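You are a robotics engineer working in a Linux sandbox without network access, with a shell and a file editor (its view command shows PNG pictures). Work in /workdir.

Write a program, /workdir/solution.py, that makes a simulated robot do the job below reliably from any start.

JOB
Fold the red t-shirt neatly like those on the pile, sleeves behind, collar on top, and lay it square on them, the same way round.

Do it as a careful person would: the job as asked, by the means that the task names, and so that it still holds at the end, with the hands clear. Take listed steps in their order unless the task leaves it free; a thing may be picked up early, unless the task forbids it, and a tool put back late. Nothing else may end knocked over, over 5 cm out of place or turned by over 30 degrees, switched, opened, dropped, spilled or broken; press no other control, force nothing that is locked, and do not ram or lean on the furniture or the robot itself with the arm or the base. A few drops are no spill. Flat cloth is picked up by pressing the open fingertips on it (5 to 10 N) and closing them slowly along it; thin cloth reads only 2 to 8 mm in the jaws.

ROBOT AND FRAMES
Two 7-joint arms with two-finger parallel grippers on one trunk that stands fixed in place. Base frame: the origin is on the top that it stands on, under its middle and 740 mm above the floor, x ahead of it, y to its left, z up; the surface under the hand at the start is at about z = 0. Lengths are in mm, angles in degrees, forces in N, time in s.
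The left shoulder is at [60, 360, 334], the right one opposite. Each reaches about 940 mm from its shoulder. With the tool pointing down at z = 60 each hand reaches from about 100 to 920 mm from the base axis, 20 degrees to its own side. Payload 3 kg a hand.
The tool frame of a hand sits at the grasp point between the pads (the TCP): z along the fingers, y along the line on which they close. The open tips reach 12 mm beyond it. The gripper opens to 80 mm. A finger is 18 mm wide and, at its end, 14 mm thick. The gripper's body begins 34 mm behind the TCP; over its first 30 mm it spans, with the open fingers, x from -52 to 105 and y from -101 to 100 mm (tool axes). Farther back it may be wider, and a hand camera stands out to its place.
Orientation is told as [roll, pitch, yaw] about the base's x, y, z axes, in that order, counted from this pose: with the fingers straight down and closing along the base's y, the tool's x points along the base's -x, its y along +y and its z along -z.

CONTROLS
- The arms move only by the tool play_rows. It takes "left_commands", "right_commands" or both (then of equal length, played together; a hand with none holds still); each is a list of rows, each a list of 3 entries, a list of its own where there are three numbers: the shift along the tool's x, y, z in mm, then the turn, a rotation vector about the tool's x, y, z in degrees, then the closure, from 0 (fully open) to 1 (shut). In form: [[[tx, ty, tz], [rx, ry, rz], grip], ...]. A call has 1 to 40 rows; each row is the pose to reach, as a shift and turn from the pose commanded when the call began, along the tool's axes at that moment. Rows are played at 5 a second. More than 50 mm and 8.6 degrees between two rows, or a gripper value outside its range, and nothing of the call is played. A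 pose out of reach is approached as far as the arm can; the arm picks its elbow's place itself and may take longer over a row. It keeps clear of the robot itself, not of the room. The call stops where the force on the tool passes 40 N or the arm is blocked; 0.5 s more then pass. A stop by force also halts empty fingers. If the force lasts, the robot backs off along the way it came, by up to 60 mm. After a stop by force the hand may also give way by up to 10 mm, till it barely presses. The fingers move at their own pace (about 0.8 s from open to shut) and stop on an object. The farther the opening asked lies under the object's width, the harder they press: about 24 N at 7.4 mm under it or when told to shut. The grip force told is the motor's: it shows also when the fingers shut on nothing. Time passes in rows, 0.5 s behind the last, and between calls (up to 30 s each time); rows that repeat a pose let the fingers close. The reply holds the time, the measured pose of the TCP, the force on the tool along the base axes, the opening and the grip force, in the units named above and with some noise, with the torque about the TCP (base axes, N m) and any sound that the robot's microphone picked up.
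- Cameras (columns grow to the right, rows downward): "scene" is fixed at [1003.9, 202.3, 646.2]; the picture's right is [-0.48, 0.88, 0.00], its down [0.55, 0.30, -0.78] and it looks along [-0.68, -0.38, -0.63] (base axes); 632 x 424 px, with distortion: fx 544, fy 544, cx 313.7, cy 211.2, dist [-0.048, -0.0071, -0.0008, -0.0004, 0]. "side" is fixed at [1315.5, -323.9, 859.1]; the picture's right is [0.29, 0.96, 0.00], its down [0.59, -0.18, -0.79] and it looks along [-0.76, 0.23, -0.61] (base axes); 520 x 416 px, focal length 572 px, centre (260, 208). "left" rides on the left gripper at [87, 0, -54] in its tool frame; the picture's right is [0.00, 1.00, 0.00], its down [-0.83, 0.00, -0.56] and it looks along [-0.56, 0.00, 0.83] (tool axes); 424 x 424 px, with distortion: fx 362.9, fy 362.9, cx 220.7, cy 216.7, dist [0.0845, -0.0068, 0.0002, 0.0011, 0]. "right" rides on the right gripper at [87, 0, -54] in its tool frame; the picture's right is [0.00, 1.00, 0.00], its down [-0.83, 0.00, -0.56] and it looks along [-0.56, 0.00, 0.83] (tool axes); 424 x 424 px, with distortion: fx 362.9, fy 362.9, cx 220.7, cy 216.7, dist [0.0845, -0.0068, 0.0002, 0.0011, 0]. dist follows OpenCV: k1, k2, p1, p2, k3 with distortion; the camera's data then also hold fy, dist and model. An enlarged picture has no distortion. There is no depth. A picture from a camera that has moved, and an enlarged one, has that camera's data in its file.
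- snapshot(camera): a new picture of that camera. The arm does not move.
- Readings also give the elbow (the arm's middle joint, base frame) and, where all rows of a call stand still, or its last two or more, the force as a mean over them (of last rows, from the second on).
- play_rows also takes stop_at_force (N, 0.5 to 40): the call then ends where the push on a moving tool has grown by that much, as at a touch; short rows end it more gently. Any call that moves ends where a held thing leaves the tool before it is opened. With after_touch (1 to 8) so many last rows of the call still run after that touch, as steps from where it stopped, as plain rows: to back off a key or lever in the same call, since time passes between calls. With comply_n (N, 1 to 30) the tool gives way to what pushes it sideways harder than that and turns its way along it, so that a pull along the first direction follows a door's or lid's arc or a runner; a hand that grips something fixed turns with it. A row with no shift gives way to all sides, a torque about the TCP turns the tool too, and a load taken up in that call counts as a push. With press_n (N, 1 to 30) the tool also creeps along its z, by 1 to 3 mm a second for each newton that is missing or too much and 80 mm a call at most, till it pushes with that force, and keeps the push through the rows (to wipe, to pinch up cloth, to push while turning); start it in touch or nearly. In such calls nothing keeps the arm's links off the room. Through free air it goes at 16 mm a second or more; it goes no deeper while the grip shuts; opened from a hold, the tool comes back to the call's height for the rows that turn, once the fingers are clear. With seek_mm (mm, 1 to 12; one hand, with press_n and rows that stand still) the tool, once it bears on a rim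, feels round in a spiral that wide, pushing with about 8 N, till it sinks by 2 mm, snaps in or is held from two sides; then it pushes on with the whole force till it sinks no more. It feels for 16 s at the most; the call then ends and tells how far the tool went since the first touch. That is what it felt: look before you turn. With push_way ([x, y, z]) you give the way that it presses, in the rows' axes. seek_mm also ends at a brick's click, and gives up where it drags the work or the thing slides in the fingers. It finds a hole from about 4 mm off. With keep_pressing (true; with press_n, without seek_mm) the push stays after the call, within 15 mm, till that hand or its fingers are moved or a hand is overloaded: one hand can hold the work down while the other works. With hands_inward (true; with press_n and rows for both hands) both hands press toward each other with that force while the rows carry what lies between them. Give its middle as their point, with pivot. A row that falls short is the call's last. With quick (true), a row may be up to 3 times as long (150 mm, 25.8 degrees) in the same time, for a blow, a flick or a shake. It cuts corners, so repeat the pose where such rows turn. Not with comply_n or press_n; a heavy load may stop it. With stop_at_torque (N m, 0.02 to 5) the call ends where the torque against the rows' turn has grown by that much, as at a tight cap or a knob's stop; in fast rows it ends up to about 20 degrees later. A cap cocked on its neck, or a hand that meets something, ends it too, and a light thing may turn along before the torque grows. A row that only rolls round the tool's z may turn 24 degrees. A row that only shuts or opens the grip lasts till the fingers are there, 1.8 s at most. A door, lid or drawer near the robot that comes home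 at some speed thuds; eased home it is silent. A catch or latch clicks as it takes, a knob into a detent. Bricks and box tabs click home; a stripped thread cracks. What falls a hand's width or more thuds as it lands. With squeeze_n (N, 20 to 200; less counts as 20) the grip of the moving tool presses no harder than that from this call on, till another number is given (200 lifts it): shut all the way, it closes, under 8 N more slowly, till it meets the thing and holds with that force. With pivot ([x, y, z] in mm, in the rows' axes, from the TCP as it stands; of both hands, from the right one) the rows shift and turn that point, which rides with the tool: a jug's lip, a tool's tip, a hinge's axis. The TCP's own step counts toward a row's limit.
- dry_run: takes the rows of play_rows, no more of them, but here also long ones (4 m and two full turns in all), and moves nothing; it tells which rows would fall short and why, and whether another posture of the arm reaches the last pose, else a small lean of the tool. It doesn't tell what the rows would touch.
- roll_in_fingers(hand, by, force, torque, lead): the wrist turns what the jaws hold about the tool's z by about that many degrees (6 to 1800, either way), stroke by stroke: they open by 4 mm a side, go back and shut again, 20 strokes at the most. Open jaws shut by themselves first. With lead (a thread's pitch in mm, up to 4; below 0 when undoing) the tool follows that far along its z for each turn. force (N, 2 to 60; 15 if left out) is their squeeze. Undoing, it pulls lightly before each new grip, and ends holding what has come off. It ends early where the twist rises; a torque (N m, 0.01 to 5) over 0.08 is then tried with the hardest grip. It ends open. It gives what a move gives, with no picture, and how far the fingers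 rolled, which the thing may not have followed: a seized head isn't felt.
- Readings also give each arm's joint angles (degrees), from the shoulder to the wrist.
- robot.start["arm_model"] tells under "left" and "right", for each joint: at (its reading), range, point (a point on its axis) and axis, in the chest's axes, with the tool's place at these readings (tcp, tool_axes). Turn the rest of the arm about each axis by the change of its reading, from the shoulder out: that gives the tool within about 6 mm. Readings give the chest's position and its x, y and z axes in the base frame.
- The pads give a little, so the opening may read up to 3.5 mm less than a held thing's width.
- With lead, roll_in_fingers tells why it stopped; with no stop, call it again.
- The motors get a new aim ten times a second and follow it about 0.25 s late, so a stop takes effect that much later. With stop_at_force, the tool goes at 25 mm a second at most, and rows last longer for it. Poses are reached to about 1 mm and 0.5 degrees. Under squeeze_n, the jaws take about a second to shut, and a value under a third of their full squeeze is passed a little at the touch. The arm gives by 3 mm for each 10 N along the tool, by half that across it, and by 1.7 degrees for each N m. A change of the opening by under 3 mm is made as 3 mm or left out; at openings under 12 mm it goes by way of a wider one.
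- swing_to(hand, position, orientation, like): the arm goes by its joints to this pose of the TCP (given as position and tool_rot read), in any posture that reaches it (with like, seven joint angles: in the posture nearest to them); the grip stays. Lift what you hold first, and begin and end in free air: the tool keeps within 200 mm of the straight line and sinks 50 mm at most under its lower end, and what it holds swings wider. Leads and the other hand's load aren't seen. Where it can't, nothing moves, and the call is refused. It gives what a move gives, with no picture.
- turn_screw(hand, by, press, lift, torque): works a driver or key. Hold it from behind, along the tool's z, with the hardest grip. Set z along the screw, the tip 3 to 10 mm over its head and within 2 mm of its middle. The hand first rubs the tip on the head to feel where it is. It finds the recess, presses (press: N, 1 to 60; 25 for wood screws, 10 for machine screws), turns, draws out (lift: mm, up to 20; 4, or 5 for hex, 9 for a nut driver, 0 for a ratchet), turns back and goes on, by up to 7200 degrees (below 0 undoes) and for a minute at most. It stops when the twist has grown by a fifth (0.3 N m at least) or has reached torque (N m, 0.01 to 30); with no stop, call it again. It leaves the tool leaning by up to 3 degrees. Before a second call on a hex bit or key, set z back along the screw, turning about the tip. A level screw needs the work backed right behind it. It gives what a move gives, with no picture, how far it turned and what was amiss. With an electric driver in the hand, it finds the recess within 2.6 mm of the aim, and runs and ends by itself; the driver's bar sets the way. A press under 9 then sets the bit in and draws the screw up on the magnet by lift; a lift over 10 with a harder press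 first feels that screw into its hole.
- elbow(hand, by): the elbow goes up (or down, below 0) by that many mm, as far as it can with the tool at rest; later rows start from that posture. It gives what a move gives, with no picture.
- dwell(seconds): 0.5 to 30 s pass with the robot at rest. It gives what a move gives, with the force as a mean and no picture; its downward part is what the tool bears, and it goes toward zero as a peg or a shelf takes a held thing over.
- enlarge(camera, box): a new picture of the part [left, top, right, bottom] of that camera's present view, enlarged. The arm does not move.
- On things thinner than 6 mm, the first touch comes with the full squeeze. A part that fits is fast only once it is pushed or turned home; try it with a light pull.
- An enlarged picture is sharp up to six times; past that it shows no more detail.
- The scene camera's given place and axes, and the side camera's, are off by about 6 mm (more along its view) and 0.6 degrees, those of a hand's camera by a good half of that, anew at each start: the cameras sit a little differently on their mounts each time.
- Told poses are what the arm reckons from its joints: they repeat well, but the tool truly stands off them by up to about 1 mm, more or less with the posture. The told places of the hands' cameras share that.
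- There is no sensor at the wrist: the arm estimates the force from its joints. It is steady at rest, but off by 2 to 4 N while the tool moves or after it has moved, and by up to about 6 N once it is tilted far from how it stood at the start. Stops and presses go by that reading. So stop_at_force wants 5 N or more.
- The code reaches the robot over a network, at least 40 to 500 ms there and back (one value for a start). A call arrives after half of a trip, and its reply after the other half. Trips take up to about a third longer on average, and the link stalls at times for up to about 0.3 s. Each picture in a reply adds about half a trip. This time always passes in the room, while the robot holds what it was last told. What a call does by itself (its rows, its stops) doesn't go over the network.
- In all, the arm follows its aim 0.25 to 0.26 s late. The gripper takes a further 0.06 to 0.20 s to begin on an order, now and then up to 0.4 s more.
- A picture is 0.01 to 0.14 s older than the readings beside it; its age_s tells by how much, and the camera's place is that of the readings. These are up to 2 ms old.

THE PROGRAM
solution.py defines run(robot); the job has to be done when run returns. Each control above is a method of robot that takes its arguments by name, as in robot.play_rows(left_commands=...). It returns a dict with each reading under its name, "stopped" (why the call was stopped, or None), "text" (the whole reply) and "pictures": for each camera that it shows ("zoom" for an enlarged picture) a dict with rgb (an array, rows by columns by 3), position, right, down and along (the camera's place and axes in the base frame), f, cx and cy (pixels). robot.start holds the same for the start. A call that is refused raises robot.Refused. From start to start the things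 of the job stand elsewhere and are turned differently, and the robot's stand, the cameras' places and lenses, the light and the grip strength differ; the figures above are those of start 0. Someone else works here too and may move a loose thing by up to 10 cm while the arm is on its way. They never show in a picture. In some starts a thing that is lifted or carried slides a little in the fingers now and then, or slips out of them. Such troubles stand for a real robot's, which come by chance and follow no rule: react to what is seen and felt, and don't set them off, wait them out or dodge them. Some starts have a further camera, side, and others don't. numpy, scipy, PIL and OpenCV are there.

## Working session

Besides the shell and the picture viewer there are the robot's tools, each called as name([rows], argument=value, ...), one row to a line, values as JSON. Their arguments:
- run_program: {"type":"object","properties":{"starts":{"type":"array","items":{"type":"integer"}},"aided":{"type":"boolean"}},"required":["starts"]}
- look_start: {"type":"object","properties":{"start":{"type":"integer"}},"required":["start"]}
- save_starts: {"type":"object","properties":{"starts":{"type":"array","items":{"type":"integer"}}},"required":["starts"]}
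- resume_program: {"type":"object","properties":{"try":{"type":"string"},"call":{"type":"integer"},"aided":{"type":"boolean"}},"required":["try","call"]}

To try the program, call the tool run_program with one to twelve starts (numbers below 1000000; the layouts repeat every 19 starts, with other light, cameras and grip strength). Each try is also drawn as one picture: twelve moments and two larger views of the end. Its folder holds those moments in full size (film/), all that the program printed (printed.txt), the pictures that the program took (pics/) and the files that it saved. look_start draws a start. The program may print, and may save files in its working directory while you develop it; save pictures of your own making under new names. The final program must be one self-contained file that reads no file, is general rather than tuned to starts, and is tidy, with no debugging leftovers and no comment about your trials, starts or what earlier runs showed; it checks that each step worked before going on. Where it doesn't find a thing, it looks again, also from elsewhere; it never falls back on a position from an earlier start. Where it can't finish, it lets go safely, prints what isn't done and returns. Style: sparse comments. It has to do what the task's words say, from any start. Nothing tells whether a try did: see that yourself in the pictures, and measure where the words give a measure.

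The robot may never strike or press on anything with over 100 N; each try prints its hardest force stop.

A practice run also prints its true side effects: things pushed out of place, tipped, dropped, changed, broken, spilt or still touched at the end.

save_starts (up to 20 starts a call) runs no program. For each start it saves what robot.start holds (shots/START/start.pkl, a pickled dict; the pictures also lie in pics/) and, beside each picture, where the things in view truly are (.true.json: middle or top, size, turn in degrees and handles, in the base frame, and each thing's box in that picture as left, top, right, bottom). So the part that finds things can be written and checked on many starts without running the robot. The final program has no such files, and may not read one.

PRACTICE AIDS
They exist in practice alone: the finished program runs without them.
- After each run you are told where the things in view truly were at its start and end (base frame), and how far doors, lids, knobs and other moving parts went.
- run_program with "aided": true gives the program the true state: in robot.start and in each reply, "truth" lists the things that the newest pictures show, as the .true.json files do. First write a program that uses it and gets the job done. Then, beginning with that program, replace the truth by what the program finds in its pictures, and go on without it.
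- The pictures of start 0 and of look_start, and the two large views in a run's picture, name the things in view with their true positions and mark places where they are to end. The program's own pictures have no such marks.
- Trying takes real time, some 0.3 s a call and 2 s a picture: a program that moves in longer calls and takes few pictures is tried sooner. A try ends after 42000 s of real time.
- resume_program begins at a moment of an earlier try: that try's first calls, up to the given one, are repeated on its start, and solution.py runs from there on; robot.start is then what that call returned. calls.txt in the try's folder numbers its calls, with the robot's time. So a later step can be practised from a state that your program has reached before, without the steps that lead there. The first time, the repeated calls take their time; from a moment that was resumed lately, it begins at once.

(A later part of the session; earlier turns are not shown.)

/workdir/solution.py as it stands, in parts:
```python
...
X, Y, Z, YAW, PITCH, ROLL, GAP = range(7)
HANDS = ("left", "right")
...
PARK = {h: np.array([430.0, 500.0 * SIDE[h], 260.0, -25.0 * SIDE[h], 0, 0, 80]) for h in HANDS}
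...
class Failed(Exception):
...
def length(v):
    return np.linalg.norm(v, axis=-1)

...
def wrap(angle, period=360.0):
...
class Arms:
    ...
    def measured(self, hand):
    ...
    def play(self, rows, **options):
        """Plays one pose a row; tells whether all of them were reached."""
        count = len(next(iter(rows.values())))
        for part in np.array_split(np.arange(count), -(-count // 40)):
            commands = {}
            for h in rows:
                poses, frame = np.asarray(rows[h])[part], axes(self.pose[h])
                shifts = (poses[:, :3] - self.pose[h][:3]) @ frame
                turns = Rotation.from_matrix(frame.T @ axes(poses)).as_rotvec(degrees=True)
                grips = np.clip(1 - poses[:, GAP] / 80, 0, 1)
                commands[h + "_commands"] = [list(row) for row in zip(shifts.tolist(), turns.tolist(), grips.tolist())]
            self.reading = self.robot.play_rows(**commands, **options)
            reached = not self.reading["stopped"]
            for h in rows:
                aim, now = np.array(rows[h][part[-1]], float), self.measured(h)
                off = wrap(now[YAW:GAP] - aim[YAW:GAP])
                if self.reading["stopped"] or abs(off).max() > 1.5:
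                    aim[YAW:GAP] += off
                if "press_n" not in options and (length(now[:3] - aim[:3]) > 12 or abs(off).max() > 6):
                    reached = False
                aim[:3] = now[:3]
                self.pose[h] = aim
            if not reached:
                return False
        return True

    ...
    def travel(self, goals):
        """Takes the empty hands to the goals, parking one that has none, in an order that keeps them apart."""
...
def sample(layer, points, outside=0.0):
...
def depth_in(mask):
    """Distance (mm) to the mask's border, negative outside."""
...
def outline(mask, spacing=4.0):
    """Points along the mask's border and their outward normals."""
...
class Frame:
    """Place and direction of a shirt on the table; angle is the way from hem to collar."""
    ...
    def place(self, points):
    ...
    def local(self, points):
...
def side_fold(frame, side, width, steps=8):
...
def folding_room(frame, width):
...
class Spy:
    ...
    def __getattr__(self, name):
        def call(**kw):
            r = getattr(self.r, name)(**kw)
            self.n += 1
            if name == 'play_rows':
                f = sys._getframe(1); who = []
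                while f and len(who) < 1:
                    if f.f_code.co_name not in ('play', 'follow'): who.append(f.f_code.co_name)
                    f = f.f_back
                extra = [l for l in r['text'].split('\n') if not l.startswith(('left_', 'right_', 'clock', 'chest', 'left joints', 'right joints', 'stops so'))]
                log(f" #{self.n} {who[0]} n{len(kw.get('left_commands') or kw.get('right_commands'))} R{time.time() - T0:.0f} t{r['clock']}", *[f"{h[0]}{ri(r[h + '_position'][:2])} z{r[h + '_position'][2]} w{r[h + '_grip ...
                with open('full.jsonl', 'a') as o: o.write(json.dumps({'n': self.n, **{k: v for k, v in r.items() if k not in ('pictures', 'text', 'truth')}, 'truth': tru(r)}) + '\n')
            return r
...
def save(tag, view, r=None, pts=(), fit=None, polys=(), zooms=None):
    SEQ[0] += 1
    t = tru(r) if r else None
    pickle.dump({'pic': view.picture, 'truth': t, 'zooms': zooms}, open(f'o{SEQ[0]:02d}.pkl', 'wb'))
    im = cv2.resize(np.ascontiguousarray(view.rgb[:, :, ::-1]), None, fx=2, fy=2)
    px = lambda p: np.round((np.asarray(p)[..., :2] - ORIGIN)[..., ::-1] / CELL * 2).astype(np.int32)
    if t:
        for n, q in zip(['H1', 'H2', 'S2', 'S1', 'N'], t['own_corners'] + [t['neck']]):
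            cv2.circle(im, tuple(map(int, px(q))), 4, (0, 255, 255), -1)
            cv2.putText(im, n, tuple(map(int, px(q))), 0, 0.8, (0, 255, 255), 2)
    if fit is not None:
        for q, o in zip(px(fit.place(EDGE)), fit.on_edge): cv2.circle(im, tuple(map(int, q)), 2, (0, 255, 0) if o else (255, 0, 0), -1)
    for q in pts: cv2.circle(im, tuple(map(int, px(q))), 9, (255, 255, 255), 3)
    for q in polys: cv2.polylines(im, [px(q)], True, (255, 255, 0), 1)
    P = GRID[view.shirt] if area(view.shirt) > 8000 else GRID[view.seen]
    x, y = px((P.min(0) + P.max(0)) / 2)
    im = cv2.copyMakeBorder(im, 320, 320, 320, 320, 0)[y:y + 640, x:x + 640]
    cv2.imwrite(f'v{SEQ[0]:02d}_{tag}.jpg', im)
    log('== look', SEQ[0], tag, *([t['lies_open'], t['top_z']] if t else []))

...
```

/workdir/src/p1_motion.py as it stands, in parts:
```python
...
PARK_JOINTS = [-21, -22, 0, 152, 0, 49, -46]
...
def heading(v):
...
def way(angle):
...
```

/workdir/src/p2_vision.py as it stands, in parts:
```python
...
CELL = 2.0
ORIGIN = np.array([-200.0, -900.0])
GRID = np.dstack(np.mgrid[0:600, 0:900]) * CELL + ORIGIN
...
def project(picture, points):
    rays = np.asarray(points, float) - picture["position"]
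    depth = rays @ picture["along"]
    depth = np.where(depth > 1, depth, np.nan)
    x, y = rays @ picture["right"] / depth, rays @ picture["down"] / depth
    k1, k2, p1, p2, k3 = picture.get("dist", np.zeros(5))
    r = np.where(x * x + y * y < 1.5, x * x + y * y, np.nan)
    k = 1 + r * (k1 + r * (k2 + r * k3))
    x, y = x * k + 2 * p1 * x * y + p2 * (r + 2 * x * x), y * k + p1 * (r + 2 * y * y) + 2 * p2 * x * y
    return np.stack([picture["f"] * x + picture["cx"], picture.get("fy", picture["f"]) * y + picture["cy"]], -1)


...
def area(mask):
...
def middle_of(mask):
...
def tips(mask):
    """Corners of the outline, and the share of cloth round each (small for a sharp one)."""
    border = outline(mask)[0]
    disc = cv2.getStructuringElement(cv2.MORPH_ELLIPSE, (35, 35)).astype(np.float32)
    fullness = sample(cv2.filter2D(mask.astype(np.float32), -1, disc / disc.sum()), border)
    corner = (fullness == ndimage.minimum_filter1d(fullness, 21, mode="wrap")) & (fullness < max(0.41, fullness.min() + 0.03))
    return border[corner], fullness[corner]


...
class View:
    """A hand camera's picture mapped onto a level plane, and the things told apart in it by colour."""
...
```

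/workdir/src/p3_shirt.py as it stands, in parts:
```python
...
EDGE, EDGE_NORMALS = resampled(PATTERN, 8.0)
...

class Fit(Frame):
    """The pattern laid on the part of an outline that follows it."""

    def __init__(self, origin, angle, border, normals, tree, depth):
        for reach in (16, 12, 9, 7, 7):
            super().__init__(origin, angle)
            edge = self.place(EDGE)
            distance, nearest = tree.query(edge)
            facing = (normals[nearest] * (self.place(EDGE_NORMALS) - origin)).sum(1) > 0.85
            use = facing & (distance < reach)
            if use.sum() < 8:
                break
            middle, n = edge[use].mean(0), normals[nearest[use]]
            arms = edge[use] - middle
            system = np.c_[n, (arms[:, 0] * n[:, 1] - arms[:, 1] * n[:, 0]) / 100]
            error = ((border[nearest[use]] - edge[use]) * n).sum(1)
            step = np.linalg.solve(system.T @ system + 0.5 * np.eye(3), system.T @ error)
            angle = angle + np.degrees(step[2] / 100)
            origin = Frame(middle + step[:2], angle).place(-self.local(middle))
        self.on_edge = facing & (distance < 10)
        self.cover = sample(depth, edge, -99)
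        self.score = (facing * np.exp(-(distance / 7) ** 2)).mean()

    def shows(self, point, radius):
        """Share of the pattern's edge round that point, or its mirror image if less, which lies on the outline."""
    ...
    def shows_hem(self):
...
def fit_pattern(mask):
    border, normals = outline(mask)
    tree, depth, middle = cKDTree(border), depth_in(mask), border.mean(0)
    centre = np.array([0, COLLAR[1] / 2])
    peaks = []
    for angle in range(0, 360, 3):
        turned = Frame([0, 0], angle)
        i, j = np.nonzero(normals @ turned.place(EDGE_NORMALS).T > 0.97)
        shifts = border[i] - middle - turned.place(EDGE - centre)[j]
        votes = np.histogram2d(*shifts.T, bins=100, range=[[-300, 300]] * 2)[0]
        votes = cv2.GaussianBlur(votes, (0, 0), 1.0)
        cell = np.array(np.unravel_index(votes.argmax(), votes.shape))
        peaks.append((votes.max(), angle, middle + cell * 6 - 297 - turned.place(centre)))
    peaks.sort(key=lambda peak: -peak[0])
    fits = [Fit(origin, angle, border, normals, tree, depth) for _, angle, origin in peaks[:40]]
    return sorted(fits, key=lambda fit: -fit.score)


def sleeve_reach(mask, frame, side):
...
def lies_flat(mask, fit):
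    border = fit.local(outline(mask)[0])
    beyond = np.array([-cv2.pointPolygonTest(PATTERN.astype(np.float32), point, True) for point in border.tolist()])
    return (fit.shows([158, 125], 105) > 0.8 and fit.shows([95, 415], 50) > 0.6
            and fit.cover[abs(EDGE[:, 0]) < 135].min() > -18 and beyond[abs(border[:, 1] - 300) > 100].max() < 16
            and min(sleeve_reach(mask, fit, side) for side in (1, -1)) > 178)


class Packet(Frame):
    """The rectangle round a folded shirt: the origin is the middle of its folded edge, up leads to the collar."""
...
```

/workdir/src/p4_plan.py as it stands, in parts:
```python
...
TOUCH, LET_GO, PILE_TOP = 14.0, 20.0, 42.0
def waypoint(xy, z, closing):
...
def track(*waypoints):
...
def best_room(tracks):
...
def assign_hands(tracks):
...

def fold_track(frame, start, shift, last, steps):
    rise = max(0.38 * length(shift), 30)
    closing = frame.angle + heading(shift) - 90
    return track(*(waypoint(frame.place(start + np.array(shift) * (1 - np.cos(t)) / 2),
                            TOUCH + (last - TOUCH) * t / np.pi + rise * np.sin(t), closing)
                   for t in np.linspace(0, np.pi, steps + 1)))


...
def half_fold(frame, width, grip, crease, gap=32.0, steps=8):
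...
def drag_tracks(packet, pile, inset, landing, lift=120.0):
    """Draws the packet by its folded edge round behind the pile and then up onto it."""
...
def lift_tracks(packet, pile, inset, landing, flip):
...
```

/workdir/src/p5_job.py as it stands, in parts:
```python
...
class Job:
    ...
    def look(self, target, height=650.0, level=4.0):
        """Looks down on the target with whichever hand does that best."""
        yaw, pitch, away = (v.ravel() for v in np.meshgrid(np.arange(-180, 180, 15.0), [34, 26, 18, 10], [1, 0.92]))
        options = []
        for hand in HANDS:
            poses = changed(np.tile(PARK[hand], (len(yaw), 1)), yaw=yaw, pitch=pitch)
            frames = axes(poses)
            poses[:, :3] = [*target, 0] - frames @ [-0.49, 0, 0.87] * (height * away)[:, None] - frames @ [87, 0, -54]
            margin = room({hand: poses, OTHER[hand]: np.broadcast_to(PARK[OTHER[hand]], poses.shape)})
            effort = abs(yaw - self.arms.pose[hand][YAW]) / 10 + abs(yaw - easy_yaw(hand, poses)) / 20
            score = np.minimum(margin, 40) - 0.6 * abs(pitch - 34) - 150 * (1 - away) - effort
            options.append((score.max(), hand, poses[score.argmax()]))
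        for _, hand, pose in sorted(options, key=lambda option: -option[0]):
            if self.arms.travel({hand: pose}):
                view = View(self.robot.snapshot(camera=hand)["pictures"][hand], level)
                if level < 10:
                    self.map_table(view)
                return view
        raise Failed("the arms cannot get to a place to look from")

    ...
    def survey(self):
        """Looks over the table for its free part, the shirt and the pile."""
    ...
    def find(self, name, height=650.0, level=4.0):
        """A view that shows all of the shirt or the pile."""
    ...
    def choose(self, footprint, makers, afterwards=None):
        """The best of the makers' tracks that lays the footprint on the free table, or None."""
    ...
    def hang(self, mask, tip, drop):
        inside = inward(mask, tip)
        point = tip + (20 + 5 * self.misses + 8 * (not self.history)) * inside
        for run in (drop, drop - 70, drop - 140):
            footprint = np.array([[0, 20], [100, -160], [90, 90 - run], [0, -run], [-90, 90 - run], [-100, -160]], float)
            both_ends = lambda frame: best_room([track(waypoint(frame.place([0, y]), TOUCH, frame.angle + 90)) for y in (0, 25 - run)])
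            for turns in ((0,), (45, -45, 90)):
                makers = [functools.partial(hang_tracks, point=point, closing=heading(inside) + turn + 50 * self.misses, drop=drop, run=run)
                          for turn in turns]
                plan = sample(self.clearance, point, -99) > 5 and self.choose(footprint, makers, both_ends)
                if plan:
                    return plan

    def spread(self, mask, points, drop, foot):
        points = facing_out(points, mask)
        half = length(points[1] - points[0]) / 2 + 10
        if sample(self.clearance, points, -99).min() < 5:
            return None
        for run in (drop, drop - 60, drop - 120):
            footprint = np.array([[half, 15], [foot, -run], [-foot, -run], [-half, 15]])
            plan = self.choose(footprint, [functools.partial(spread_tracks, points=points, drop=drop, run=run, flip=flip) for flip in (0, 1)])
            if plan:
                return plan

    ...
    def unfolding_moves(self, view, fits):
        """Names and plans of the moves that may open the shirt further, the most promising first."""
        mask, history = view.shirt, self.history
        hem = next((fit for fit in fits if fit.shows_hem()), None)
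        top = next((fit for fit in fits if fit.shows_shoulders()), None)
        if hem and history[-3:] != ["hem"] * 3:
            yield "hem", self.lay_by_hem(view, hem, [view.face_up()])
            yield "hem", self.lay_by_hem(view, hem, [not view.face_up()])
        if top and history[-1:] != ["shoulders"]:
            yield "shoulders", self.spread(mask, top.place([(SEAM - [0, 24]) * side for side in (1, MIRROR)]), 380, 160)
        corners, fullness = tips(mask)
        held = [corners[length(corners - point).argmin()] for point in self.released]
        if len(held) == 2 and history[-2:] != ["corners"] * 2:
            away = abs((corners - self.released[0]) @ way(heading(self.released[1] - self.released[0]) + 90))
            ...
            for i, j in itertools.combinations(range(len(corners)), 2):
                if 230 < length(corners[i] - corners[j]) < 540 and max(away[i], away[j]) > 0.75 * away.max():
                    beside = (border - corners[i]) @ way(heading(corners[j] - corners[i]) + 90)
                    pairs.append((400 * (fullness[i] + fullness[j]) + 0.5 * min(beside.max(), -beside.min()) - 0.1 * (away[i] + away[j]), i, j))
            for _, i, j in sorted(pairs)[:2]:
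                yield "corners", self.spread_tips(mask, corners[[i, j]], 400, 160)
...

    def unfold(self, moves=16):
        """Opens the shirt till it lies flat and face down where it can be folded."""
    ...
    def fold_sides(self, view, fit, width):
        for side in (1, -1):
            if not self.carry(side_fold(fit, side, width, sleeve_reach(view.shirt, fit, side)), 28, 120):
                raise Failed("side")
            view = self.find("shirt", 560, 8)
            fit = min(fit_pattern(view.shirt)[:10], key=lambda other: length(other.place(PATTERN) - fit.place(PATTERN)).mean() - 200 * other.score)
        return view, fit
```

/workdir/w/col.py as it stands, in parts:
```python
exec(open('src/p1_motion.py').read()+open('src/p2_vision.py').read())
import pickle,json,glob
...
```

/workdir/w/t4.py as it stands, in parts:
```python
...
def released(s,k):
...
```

View /workdir/w/a.jpg

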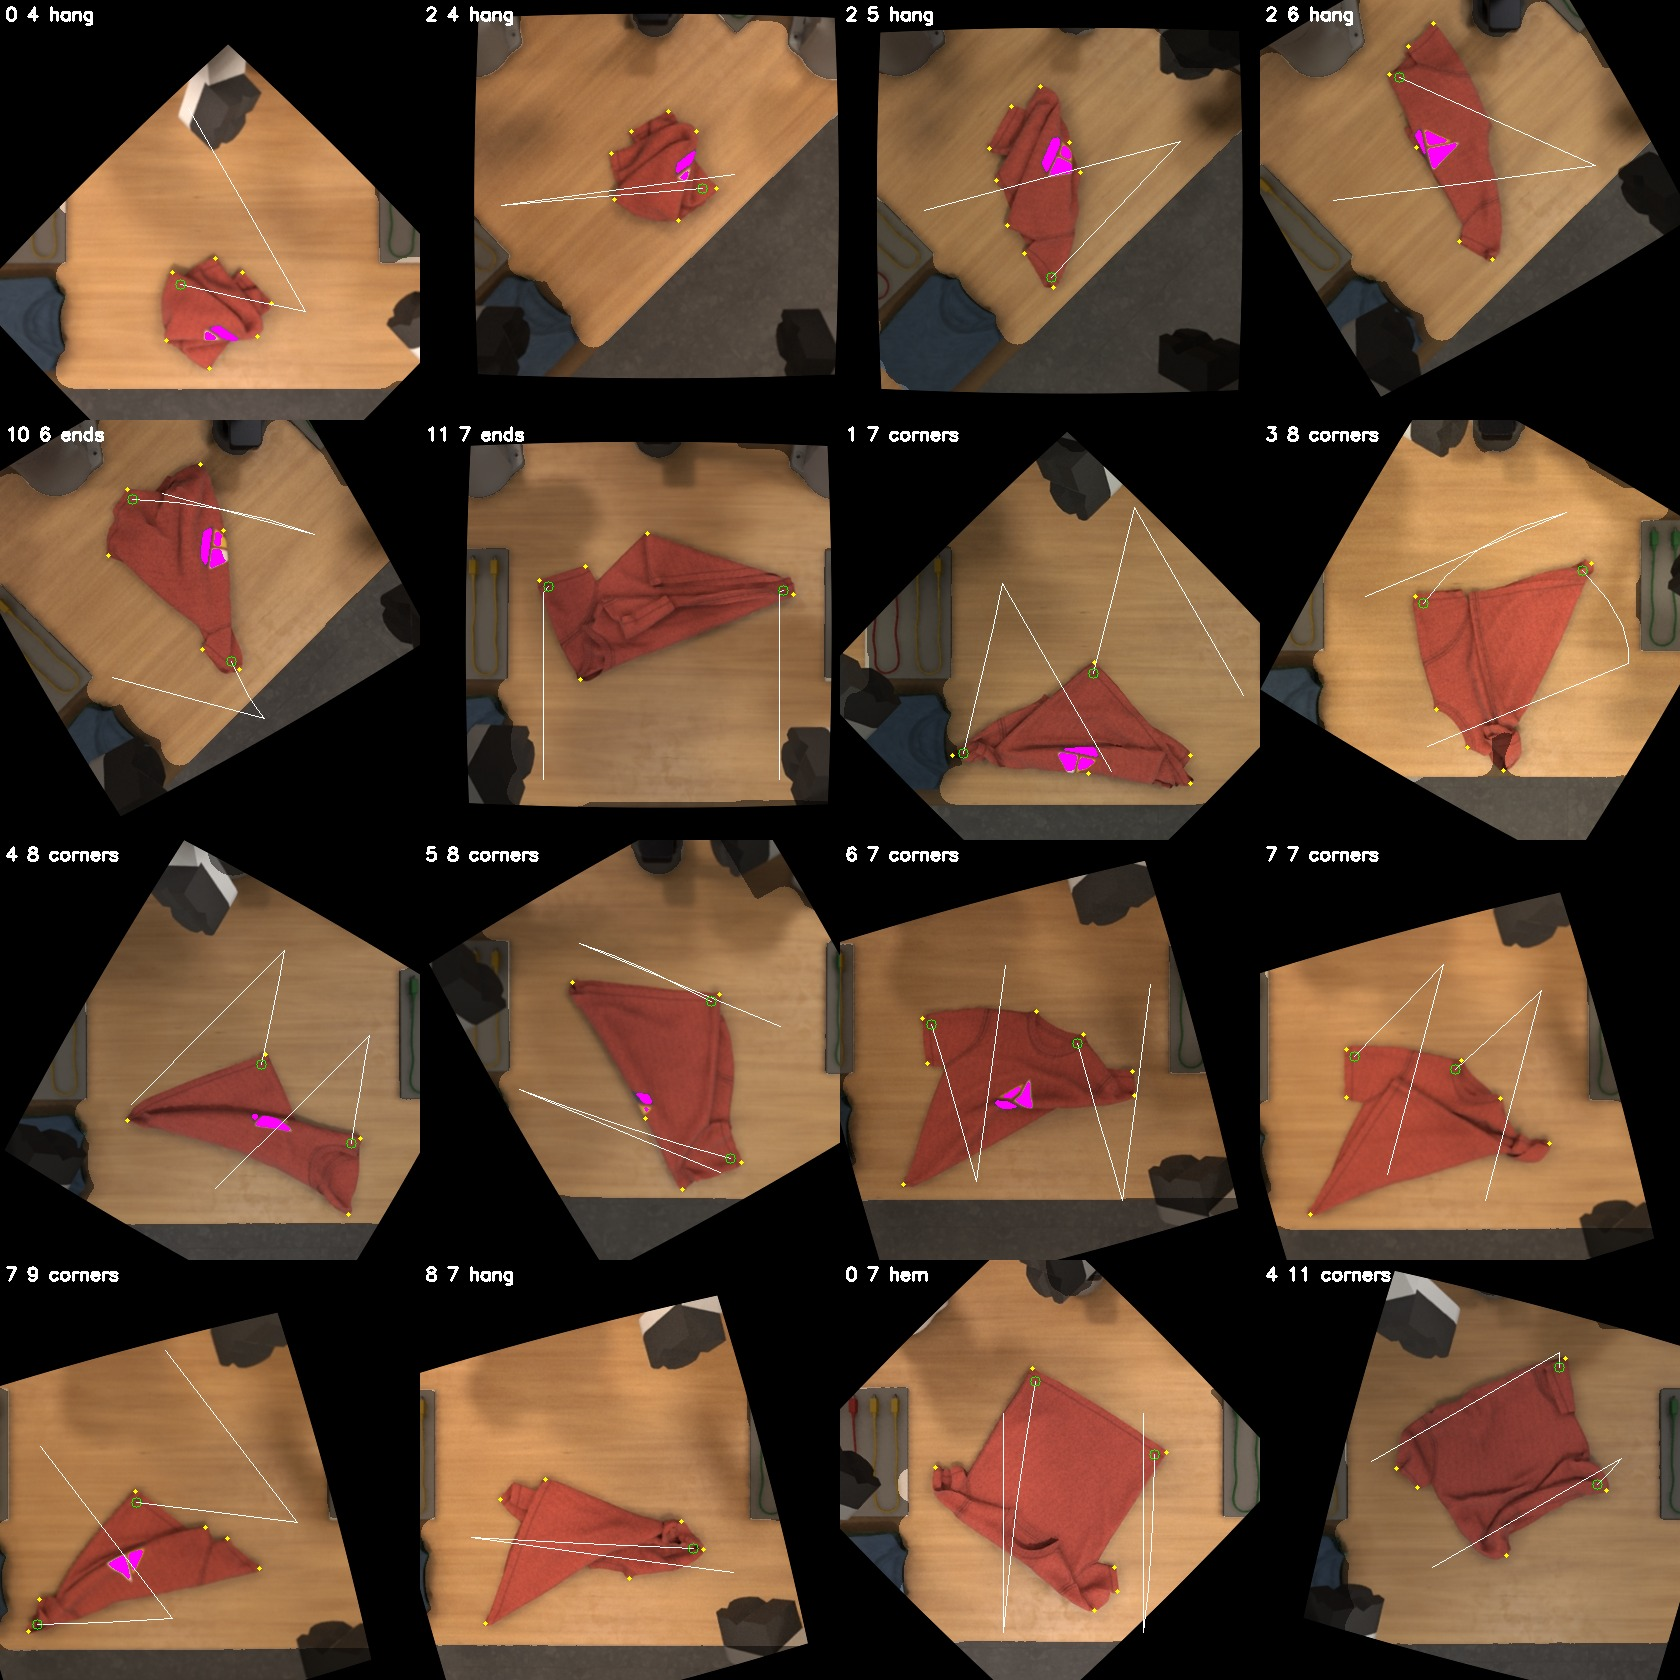

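```bash
cd /workdir; cat > w/t5.py <<'E'
exec(open('/workdir/w/t4.py').read().split('for s,k,h')[0])
for s,k in [(4,8),(5,8)]:
    v=View(look('005',s,k)['pic']); c,f=tips(v.shirt); r=released(s,k)
    print(r); print(np.c_[c,f*100,abs((c-r[0])@way(heading(r[1]-r[0])+90))].round())
E
python3 w/t5.py
```

```text
[array([710., 220.]), array([ 539., -194.])]
[[ 541. -215.   26.   10.]
 [ 727.  225.   23.   14.]
 [ 575.  250.   30.  136.]
 [ 408.   60.   29.  218.]]
[array([657.,  38.]), array([ 292., -172.])]
[[ 264. -166.   32.   20.]
 [ 536.  -19.   40.   11.]
 [ 678.   53.   27.    3.]
 [ 624.  172.   31.  133.]
 [ 288.  128.   28.  262.]]
```

```bash
cd /workdir; python3 - <<'E'
s=open('src/p2_vision.py').read()
s=s.replace("(35, 35)","(51, 51)").replace("max(0.41,","max(0.40,")
open('src/p2_vision.py','w').write(s)
s=open('src/p5_job.py').read()
s=s.replace('''                if 230 < length(corners[i] - corners[j]) < 540 and max(away[i], away[j]) > 0.75 * away.max():
                    beside = (border - corners[i]) @ way(heading(corners[j] - corners[i]) + 90)
                    pairs.append((400 * (fullness[i] + fullness[j]) + 0.5 * min(beside.max(), -beside.min()) - 0.1 * (away[i] + away[j]), i, j))
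            for _, i, j in sorted(pairs)[:2]:''','''                span, depth = length(corners[i] - corners[j]), max(away[i], away[j])
                if 230 < span < 540 and depth > 0.75 * away.max():
                    beside = (border - corners[i]) @ way(heading(corners[j] - corners[i]) + 90)
                    slack = min(beside.max(), -beside.min()) + max(0, 300 - span)
                    pairs.append((400 * (fullness[i] + fullness[j]) + 0.4 * slack - 0.3 * depth, i, j))
            for _, i, j in sorted(pairs)[:3]:''')
s=s.replace('''            plan = self.choose(footprint, [functools.partial(spread_tracks, points=points, drop=drop, run=run, flip=flip) for flip in (0, 1)])
''','''            makers = [functools.partial(spread_tracks, points=points, drop=drop, run=run, flip=flip) for flip in (0, 1)]
            edges = [[0, 1], [2, 3]] if foot < 150 else [[1, 2]]
            plan = self.choose(footprint, makers, lambda frame: np.min([pinch_room(frame, 0.9 * footprint[edge]) for edge in edges], axis=0))
''')
s=s.replace('''lambda frame: best_room([track(waypoint(frame.place([0, y]), TOUCH, frame.angle + 90)) for y in (0, 25 - run)])''','''functools.partial(pinch_room, points=np.array([[0, 0], [0, -run]]))''')
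open('src/p5_job.py','w').write(s)
s=open('src/p4_plan.py').read()
s=s.replace('''def fold_track(''','''def pinch_room(frame, points):
    closing = frame.angle + heading(points[1] - points[0])
    return best_room([track(waypoint(frame.place(point), TOUCH, closing)) for point in points])


def fold_track(''')
open('src/p4_plan.py','w').write(s)
E
cat > src/dbg.py <<'E'

import os, pickle, json, time, sys, traceback
T0 = time.time()
LOG = open('log.txt', 'a')
SEQ = [0]
def tru(r, name='red t'):
    t = [t for t in r.get('truth', []) if name in t['name']]
    return t[0] if t else None
def log(*a):
    print(*a, file=LOG, flush=True)
def ri(v):
    return None if v is None else np.round(np.array(v, float)).astype(int).tolist()
class Spy:
    def __init__(self, robot):
        self.r, self.start, self.Refused, self.n, self.last = robot, robot.start, robot.Refused, 0, robot.start
    def __getattr__(self, name):
        def call(**kw):
            try:
                r = getattr(self.r, name)(**kw)
            except self.Refused as e:
                log(' !! refused', name, str(e)[:200]); raise
            self.n += 1
            self.last = r
            if name == 'snapshot': self.eye = kw['camera']
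            if 'left_position' in r and name not in ('snapshot', 'enlarge'):
                self.clock = r['clock']
                f = sys._getframe(1)
                while f.f_code.co_name in ('play', 'follow'): f = f.f_back
                extra = [l for l in r['text'].split('\n') if not l.startswith(('left_', 'right_', 'clock', 'chest', 'left joints', 'right joints', 'stops so'))]
                hs = [h for h in HANDS if h + '_commands' in kw or kw.get('hand') == h]
                log(f" #{self.n} {f.f_code.co_name} {'n%d' % len(kw[hs[0] + '_commands']) if name == 'play_rows' else name + str(ri(r[hs[0] + '_elbow']))} R{time.time() - T0:.0f} t{r['clock']}", *[f"{h[0]}{ri(r[h + '_position'][:2])} z{r[h + '_position'][2]} w{r[h + '_grip_width']} F{r[h + '_ft_force'][2]:.0f}" for h in hs], ('!!' if name != 'elbow' else '') + str(extra) if extra else '')
                with open('full.jsonl', 'a') as o: o.write(json.dumps({'n': self.n, **{k: v for k, v in r.items() if k.startswith(('left_', 'right_', 'clock'))}}) + '\n')
            return r
        return call
LAST = {}
def draw(tag, tracks=()):
    view = LAST['view']
    im = cv2.resize(np.ascontiguousarray(view.rgb[:, :, ::-1]), None, fx=2, fy=2)
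    px = lambda p: np.round((np.asarray(p)[..., :2] - ORIGIN)[..., ::-1] / CELL * 2).astype(np.int32)
    t = LAST['truth']
    if t:
        for n, q in zip(['H1', 'H2', 'S2', 'S1', 'N'], t['own_corners'] + [t['neck']]):
            cv2.circle(im, tuple(map(int, px(q))), 3, (0, 255, 255), -1)
            cv2.putText(im, n, tuple(map(int, px(q))), 0, 0.7, (0, 255, 255), 2)
    for q in tracks:
        cv2.polylines(im, [px(q)], False, (255, 255, 255), 1); cv2.circle(im, tuple(map(int, px(q[0]))), 9, (255, 255, 255), 3)
    x, y = px(middle_of(view.shirt if area(view.shirt) > 8000 and 'pile' not in tag else view.seen))
    im = cv2.copyMakeBorder(im, 320, 320, 320, 320, 0)[y:y + 640, x:x + 640]
    if LAST.get('file'): os.remove(LAST['file'])
    LAST['file'] = f'v{SEQ[0]:02d}_{tag}.jpg'
    cv2.imwrite(LAST['file'], im)
class Job(Job):
    budget = 1e9
    def __init__(self, robot):
        super().__init__(Spy(robot))
    def look(self, target, height=650.0, level=4.0):
        view = super().look(target, height, level)
        SEQ[0] += 1
        r = self.robot.last
        LAST.update(view=view, truth=tru(r), file=None)
        pickle.dump({'pic': view.picture, 'truth': tru(r), 'all': r.get('truth'), 'level': level, 'free': np.packbits(self.free), 'released': self.released, 'history': list(self.history), 'call': self.robot.n}, open(f'o{SEQ[0]:02d}.pkl', 'wb'))
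        f = sys._getframe(1)
        tag = f.f_locals.get('name', 'x') if f.f_code.co_name == 'find' else f.f_code.co_name
        draw(tag)
        log('== look', SEQ[0], tag, f'call{self.robot.n}', *([tru(r)['lies_open'], tru(r)['top_z']] if tru(r) else []))
        return view
    def carry(self, tracks, *a, **k):
        f = sys._getframe(1)
        tag = f.f_locals.get('name', f.f_code.co_name)
        if f.f_code.co_name == 'unfold' and self.robot.clock > self.budget: raise SystemExit
        margin, paths = assign_hands(tracks)
        log('>> carry', tag, round(float(margin)), {h[0]: ri(p[[1, -2], :5]) for h, p in paths.items()})
        draw(tag, tracks)
        ok = super().carry(tracks, *a, **k)
        if not ok: log(' !! carry failed')
        return ok
    def oblique(self, point, tag):
        for cam in ('scene', 'side'):
            p = START[0]['pictures'].get(cam)
            if p is None: continue
            u, v = project(p, [*point, 30]); h = 190 * p['f'] / length(np.r_[point, 30] - p['position'])
            H, W = p['rgb'].shape[:2]; h = min(h, 200)
            if not (0 < u < W and 0 < v < H): continue
            u, v = np.clip(u, h, W - h), np.clip(v, h, H - h)
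            z = self.robot.enlarge(camera=cam, box=ri([u - h, v - h, u + h, v + h]))['pictures']['zoom']
            cv2.imwrite(f's{SEQ[0]:02d}_{tag}_{cam}.jpg', z['rgb'][:, :, ::-1])
START = [None]
E
cat > src/exp.py <<'E'

def run(robot):
    try:
        go(robot)
    except BaseException:
        log(' !! ' + traceback.format_exc())

def go(robot):
    s = int(os.getcwd().split('start')[-1])
    START[0] = robot.start
    job = Job(robot)
    job.budget = 235
    if s % 3 == 0: job.hem_inset, job.hem_gap = 14.0, 26.0
    job.survey()
    pile = Packet(job.find('pile', 480, 34).pile)
    log('pile', ri(pile.middle), ri(pile.angle), ri(pile.size))
    view, fit = job.unfold()
    log('flat', ri(fit.origin), ri(fit.angle), ri([sleeve_reach(view.shirt, fit, d) for d in (1, -1)]))
    W = 180
    view, fit = job.fold_sides(view, fit, W)
    job.oblique(middle_of(view.shirt), 'strip')
    cells = fit.local(GRID[view.shirt])
    log('strip', ri(fit.origin), ri(fit.angle), [ri([cells[abs(cells[:, 1] - y) < 4, 0].min(initial=0), cells[abs(cells[:, 1] - y) < 4, 0].max(initial=0)]) for y in (25, 130, 250, 370)], ri([cells[:, 1].min(), cells[:, 1].max()]))
    variant = s % 4
    name = f'half{variant}'
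    tracks = half_fold(fit, W, 402, 210) if variant < 2 else half_fold(fit, W, cells[:, 1].min() + 20, 206)
    job.carry(tracks, 32, 150) or job.carry(tracks, 40, 150)
    view = job.find('shirt', 480, 12)
    packet = Packet(view.shirt, fit.angle + 180 * (variant < 2))
    def note(tag):
        log(tag, ri(packet.middle), ri(packet.angle), ri(packet.size), round(packet.fullness, 2))
        job.oblique(packet.middle, tag)
    note('packet')
    if variant == 3:
        name = 'flip'
        points = packet.place([[68, 20], [-68, 20]])
        drop = packet.size[1] - 40
        near = Frame(packet.place([0, 2 * drop - 60]), packet.angle)
        plan = job.choose(np.array([[100, 50], [100, -drop - 20], [-100, -drop - 20], [-100, 50.]]), [functools.partial(spread_tracks, points=points, drop=drop, run=drop - 30, flip=1, last=26)],
                          lambda fr: 30 - abs(wrap(fr.angle - heading(pile.place([0, 300]) - fr.origin))) / 6)
        job.carry(plan[0], 40, 150)
        job.places['shirt'] = plan[1]
        view = job.find('shirt', 480, 12)
        packet = Packet(view.shirt, plan[0][0][-1, 3])
        note('flipped')
    name = f'move{variant}'
    tracks = drag_tracks(packet, pile, 22, 42) if variant in (0, 3) else lift_tracks(packet, pile, 22, 42, variant == 2)
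    job.carry(tracks, 40, 130) or job.carry(tracks, 52, 130)
    job.places['shirt'] = pile.middle
    view = job.find('shirt', 480, 52)
    packet = Packet(view.shirt, pile.angle)
    note('placed')
    job.arms.travel({})
E
cat > w/mock.py <<'E'
# kinematic stand-in for the robot: catches crashes and refused rows only.  usage: mock.py START [layout]
import os,pickle,json,sys,glob,numpy as np,cv2,shutil
S=int(sys.argv[1]); d=f'/tmp/m_start{S}'; shutil.rmtree(d,ignore_errors=True); os.makedirs(d); os.chdir(d)
G={}; exec(compile(open('/workdir/solution.py').read(),'/workdir/solution.py','exec'),G)
from scipy.spatial.transform import Rotation as Ro
H={'__name__':'x'}; exec(open('/workdir/w/tplan.py').read(),H)
free=H['freemap'](np.array([0,0]),0); F=G['Frame']([245,0],0); PT=G['PATTERN']; PL=G['Frame']([618,-560],90)
fold=np.array([[-88,0],[88,0],[88,200],[52,222],[0,212],[-52,222],[-88,200]])
stages=[(0,4),(0,5),(6,6),(4,8),(0,7),F.place(PT),F.place(np.minimum(PT,[90,999])),F.place(np.clip(PT,[-90,0],[90,999])),F.place(fold)]+[F.place(fold)]*(len(sys.argv)>2)+[PL.place(fold)]
class R:
    Refused=RuntimeError
    def __init__(s):
        s.start=pickle.load(open('/workdir/shots/0/start.pkl','rb')); s.r=dict(s.start); s.k=0; s.r['pictures']={}; s.r['text']='clock'
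    def play_rows(s,**kw):
        for h in('left','right'):
            rows=kw.get(h+'_commands')
            if not rows: continue
            json.dumps(kw); assert len(rows)<=40
            P=np.array([[0,0,0]]+[r[0] for r in rows]); Q=Ro.from_rotvec([[0,0,0]]+[r[1] for r in rows],degrees=True)
            k=3 if kw.get('quick') else 1
            assert np.linalg.norm(np.diff(P,axis=0),axis=1).max()<=50*k and np.degrees((Q[:-1].inv()*Q[1:]).magnitude()).max()<=8.6*k
            R0=Ro.from_euler('xyz',s.r[h+'_tool_rot'],degrees=True).as_matrix()*[-1,1,-1]
            s.r[h+'_position']=(s.r[h+'_position']+R0@P[-1]).round(1).tolist()
            if 'press_n' in kw: s.r[h+'_position'][2]-=8
            s.r[h+'_tool_rot']=Ro.from_matrix(R0@Q[-1].as_matrix()*[-1,1,-1]).as_euler('xyz',degrees=True).tolist()
            s.r[h+'_grip_width']=max(3,80*(1-rows[-1][2])); s.r[h+'_ft_force']=[0,0,kw.get('press_n',0)]; n=len(rows)
            s.r[h+'_elbow']=G['arm_model'](h,np.array([*s.r[h+'_position'],*s.r[h+'_tool_rot'][::-1],0]))[0][0].tolist()
        s.k+=kw.get('press_n',0)>=8
        s.r['clock']=round(s.r['clock']+0.7+n/5,1); return dict(s.r)
    def snapshot(s,camera):
        h=camera if camera in('left','right') else 'left'; R0=Ro.from_euler('xyz',s.r[h+'_tool_rot'],degrees=True).as_matrix()*[-1,1,-1]
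        p=dict(position=s.r[h+'_position']+R0@[87,0,-54],right=R0@[0,1,0],down=R0@[-.828,0,-.561],along=R0@[-.561,0,.828],f=363.,cx=212.,cy=212.)
        im=np.where(free[...,None],[200,150,100],[150,140,130]).astype(np.uint8)
        cv2.fillPoly(im,[H['px'](PL.place(fold))],(100,130,160))
        st=stages[min(s.k,len(stages)-1)]
        if isinstance(st,tuple):
            v=H['View'](H['look']('005',*st)['pic']); im[v.shirt]=v.rgb[v.shirt]
        else: cv2.fillPoly(im,[H['px'](st)],(170,70,60))
        if s.k>=8: cv2.circle(im,tuple(map(int,H['px'](0.6*st[:2].mean(0)+0.4*st.mean(0)))),14,(230,225,215),-1)
        v,u=np.mgrid[0:424,0:424]; d=p['along']+((u-212)/363)[...,None]*p['right']+((v-212)/363)[...,None]*p['down']
        q=((p['position'][:2]-d[...,:2]*(p['position'][2]-(50 if s.k>=len(stages)-1 else 5))/d[...,2:]-G['ORIGIN'])/2).astype(np.float32)
        p['rgb']=cv2.remap(im,q[...,1],q[...,0],1); return {'pictures':{h:p,'zoom':p}}
    def enlarge(s,camera,box): return s.snapshot(camera)
G['run'](R())
os.system("grep -v '^ #' log.txt; tail -1 log.txt")
E
cat src/p*.py src/dbg.py src/exp.py > solution.py; (python3 w/mock.py 3 x > /tmp/m3.txt &  python3 w/mock.py 2 | tail -8; wait; cat /tmp/m3.txt)
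```

```text
strip [401, -91] 90 [[-157, 271], [-157, 275], [0, 0], [0, 0]] [1, 179]
>> carry half2 -41 {'l': [[333, -70, 14, 0, -8], [334, 268, 34, 0, 6]], 'r': [[469, -70, 14, 180, -8], [470, 268, 34, 180, -8]]}
== look 16 shirt call92
packet [356, 0] 90 [222, 174] 0.96
>> carry move2 39 {'r': [[356, -65, 14, 180, 0], [619, -509, 66, 0, 0]]}
== look 17 shirt call103
placed [618, -449] 90 [178, 224] 0.97
 #106 travel n8 R12 t244.5 l[430, 500] z260.0 w80.0 F0 r[430, -500] z260.0 w80.0 F0 
== look 1 survey call2
== look 2 survey call4
== look 3 survey call6
== look 4 pile call8
pile [619, -447] 90 [168, 208]
== look 5 shirt call10
>> carry hang 38 {'l': [[549, -113, 14, -53, 0], [634, 193, 20, -52, 0]]}
== look 6 shirt call20
>> carry hang 37 {'r': [[396, -201, 14, 18, 0], [449, 214, 20, 15, 0]]}
== look 7 shirt call30
>> carry hang 40 {'r': [[348, -34, 14, 89, 0], [683, -148, 20, 90, 0]]}
== look 8 shirt call40
== look 9 shirt call42
>> carry ends 31 {'l': [[705, 217, 14, 67, 0], [675, 187, 20, 68, 0]], 'r': [[531, -193, 14, 67, 0], [505, -224, 20, 68, 0]]}
== look 10 shirt call52
>> carry hem 23 {'r': [[216, -77, 14, 58, 5], [239, -122, 20, 82, 13]], 'l': [[363, 162, 14, -122, 0], [275, 156, 20, -98, 16]]}
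== look 11 shirt call60
== look 12 shirt call62
flat [244, -2] 360 [246, 248]
>> carry fold_sides 26 {'l': [[273, -144, 14, 0, 0], [273, -64, 24, 0, 0]], 'r': [[582, -226, 14, 0, 0], [581, 19, 24, 0, 0]]}
== look 13 shirt call70
>> carry fold_sides 27 {'r': [[273, 143, 14, 180, 0], [273, 63, 24, 180, 0]], 'l': [[581, 224, 14, -180, 0], [582, -17, 24, -180, 0]]}
== look 14 shirt call79
== look 15 shirt call81
strip [401, -91] 90 [[-157, 271], [-157, 275], [0, 0], [0, 0]] [1, 179]
>> carry half3 -41 {'l': [[333, -70, 14, 0, -8], [334, 268, 34, 0, 6]], 'r': [[469, -70, 14, 180, -8], [470, 268, 34, 180, -8]]}
== look 16 shirt call92
packet [356, 0] 90 [222, 174] 0.96
 !! Traceback (most recent call last):
  File "/workdir/solution.py", line 877, in run
    go(robot)
    ~~^^^^^^^
  File "/workdir/solution.py", line 914, in go
    job.carry(plan[0], 40, 150)
              ~~~~^^^
TypeError: 'NoneType' object is not subscriptable
```

```bash
cd /workdir; python3 - <<'E'
s=open('src/p3_shirt.py').read()
s=s.replace('''class Fit(Frame):''','''class Shape:
    def __init__(self, mask):
        self.border, self.normals = outline(mask)
        self.tree, self.depth = cKDTree(self.border), depth_in(mask)


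class Fit(Frame):''')
s=s.replace('''    def __init__(self, origin, angle, border, normals, tree, depth):
''','''    def __init__(self, shape, origin, angle):
        border, normals = shape.border, shape.normals
''')
s=s.replace("= tree.query(edge)","= shape.tree.query(edge)").replace("sample(depth, edge, -99)","sample(shape.depth, edge, -99)")
s=s.replace('''    border, normals = outline(mask)
    tree, depth, middle = cKDTree(border), depth_in(mask), border.mean(0)
''','''    shape = Shape(mask)
    border, normals, middle = shape.border, shape.normals, shape.border.mean(0)
''')
s=s.replace("Fit(origin, angle, border, normals, tree, depth) for","Fit(shape, origin, angle) for")
open('src/p3_shirt.py','w').write(s)
s=open('src/p5_job.py').read()
i=s.index("            fit = min(fit_pattern(view.shirt)[:10]")
s=s[:i]+'''            fit = Fit(Shape(view.shirt), fit.place([8 * side, 0]), fit.angle)
        return view, fit
'''
s=s.replace('''            if not self.carry(side_fold(fit, side, width, sleeve_reach(view.shirt, fit, side)), 28, 120):
                raise Failed("side")
            view = self.find("shirt", 560, 8)
            fit = Fit(Shape(view.shirt), fit.place([8 * side, 0]), fit.angle)
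''','''            for gap in (28, 36):
                done = self.carry(side_fold(fit, side, width, sleeve_reach(view.shirt, fit, side), gap), gap, 120)
                view = self.find("shirt", 600, 8)
                fit = Fit(Shape(view.shirt), fit.place([8 * side, 0]), fit.angle)
                if done:
                    break
''')
open('src/p5_job.py','w').write(s)
s=open('src/exp.py').read()
s=s.replace('''        job.carry(plan[0], 40, 150)
''','''        variant = 3 if plan else 2
    if variant == 3:
        job.carry(plan[0], 40, 150)
''')
open('src/exp.py','w').write(s)
s=open('w/mock.py').read()
s=s.replace("s.k+=kw.get('press_n',0)>=8","s.k+=kw.get('press_n',0)>=8 and n>3").replace("(0,7),F.place(PT),","(0,7),F.place(PT),")
open('w/mock.py','w').write(s)
E
cat src/p*.py src/dbg.py src/exp.py > solution.py; (python3 w/mock.py 3 x > /tmp/m3.txt &  python3 w/mock.py 0 | tail -9; wait; tail -12 /tmp/m3.txt)
cat > w/t3.py <<'E'
exec(open('/workdir/w/lib.py').read())
for s,k in [(0,8),(0,9),(0,11),(1,9),(1,10),(4,9),(5,9),(5,10),(6,9),(6,10),(6,11),(9,6)]:
    v=View(look('005',s,k)['pic']); fit=fit_pattern(v.shirt)[0]
    print(s,k,lies_flat(v.shirt,fit),round(fit.shows([158,125],105),2),round(fit.shows([95,415],50),2),round(fit.cover[abs(EDGE[:,0])<135].min()),[round(sleeve_reach(v.shirt,fit,d)) for d in(1,-1)],fit.shows_hem(),round(float(folding_room(fit))))
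E
python3 w/t3.py
```

```text
== look 14 shirt call79
strip [243, 5] 359 [[-83, 95], [-84, 94], [-85, 93], [-86, 92]] [0, 437]
>> carry half0 34 {'l': [[646, 70, 14, -91, -8], [294, 73, 34, -91, -8]], 'r': [[645, -66, 14, 89, -8], [293, -63, 34, 89, -8]]}
== look 15 shirt call89
packet [356, 1] -180 [176, 222] 0.97
>> carry move0 39 {'r': [[445, 1, 14, 90, 0], [619, -509, 66, 0, 0]]}
== look 16 shirt call99
placed [618, -449] 90 [178, 224] 0.97
 #102 travel n8 R16 t231.2 l[430, 500] z260.0 w80.0 F0 r[430, -500] z260.0 w80.0 F0 
strip [243, 5] 359 [[-83, 95], [-84, 94], [-85, 93], [-86, 92]] [0, 437]
>> carry half3 26 {'l': [[264, 73, 14, -91, -8], [604, 70, 34, -91, -8]], 'r': [[263, -63, 14, 89, -8], [603, -66, 34, 89, -8]]}
== look 15 shirt call89
packet [356, 1] 0 [176, 222] 0.97
>> carry flip 28 {'r': [[265, -67, 14, 90, -8], [536, -229, 26, 60, -8]], 'l': [[265, 69, 14, -90, -8], [604, -111, 26, -120, -8]]}
== look 16 shirt call99
== look 17 shirt call101
flipped [356, 1] -180 [176, 222] 0.96
>> carry move3 39 {'r': [[445, 1, 14, 90, 0], [619, -509, 66, 0, 0]]}
== look 18 shirt call111
placed [618, -449] 90 [178, 224] 0.97
 #114 travel n8 R19 t253.4 l[430, 500] z260.0 w80.0 F0 r[430, -500] z260.0 w80.0 F0 
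0 8 True 1.0 0.69 -13 [183, 205] True 25
0 9 False 1.0 0.46 -14 [180, 223] True 21
0 11 True 0.96 1.0 -12 [191, 209] True 21
1 9 False 1.0 0.0 -78 [206, 247] True 13
1 10 True 0.96 1.0 -16 [202, 189] True 3
4 9 False 0.11 1.0 -48 [193, 183] False -10
5 9 False 1.0 0.69 -14 [163, 202] True 17
5 10 True 0.96 1.0 -17 [199, 193] True 11
6 9 False 1.0 0.0 -41 [186, 219] True 13
6 10 True 1.0 1.0 -17 [202, 194] True 8
6 11 True 1.0 0.92 -11 [212, 222] True 19
9 6 False 1.0 0.0 -33 [218, 214] True 31
```

```bash
cd /workdir; sed -i 's/fit.cover\[abs(EDGE\[:, 0\]) < 135\].min() > -18/fit.cover[abs(EDGE[:, 0]) < 135].min() > -24/' src/p3_shirt.py
python3 - <<'E'
s=open('src/exp.py').read()
s=s.replace('''    view, fit = job.unfold()
''','''    if s == 11:
        with contextlib.suppress(Exception):
            job.arms.reading = job.robot.swing_to(hand='right', position=PARK['right'][:3].tolist(), orientation=[0, 0, PARK['right'][YAW]], like=PARK_JOINTS)
            job.arms.pose['right'] = job.arms.measured('right')
            log(robot.dry_run(right_commands=[[[300, 0, 150], [0, 0, 0], 0], [[0, 0, 0], [0, 0, 0], 0]])); job.robot.n += 1
    view, fit = job.unfold()
''')
open('src/exp.py','w').write(s)
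E
cat src/p*.py src/dbg.py src/exp.py > solution.py
```

```text
(no output)
```

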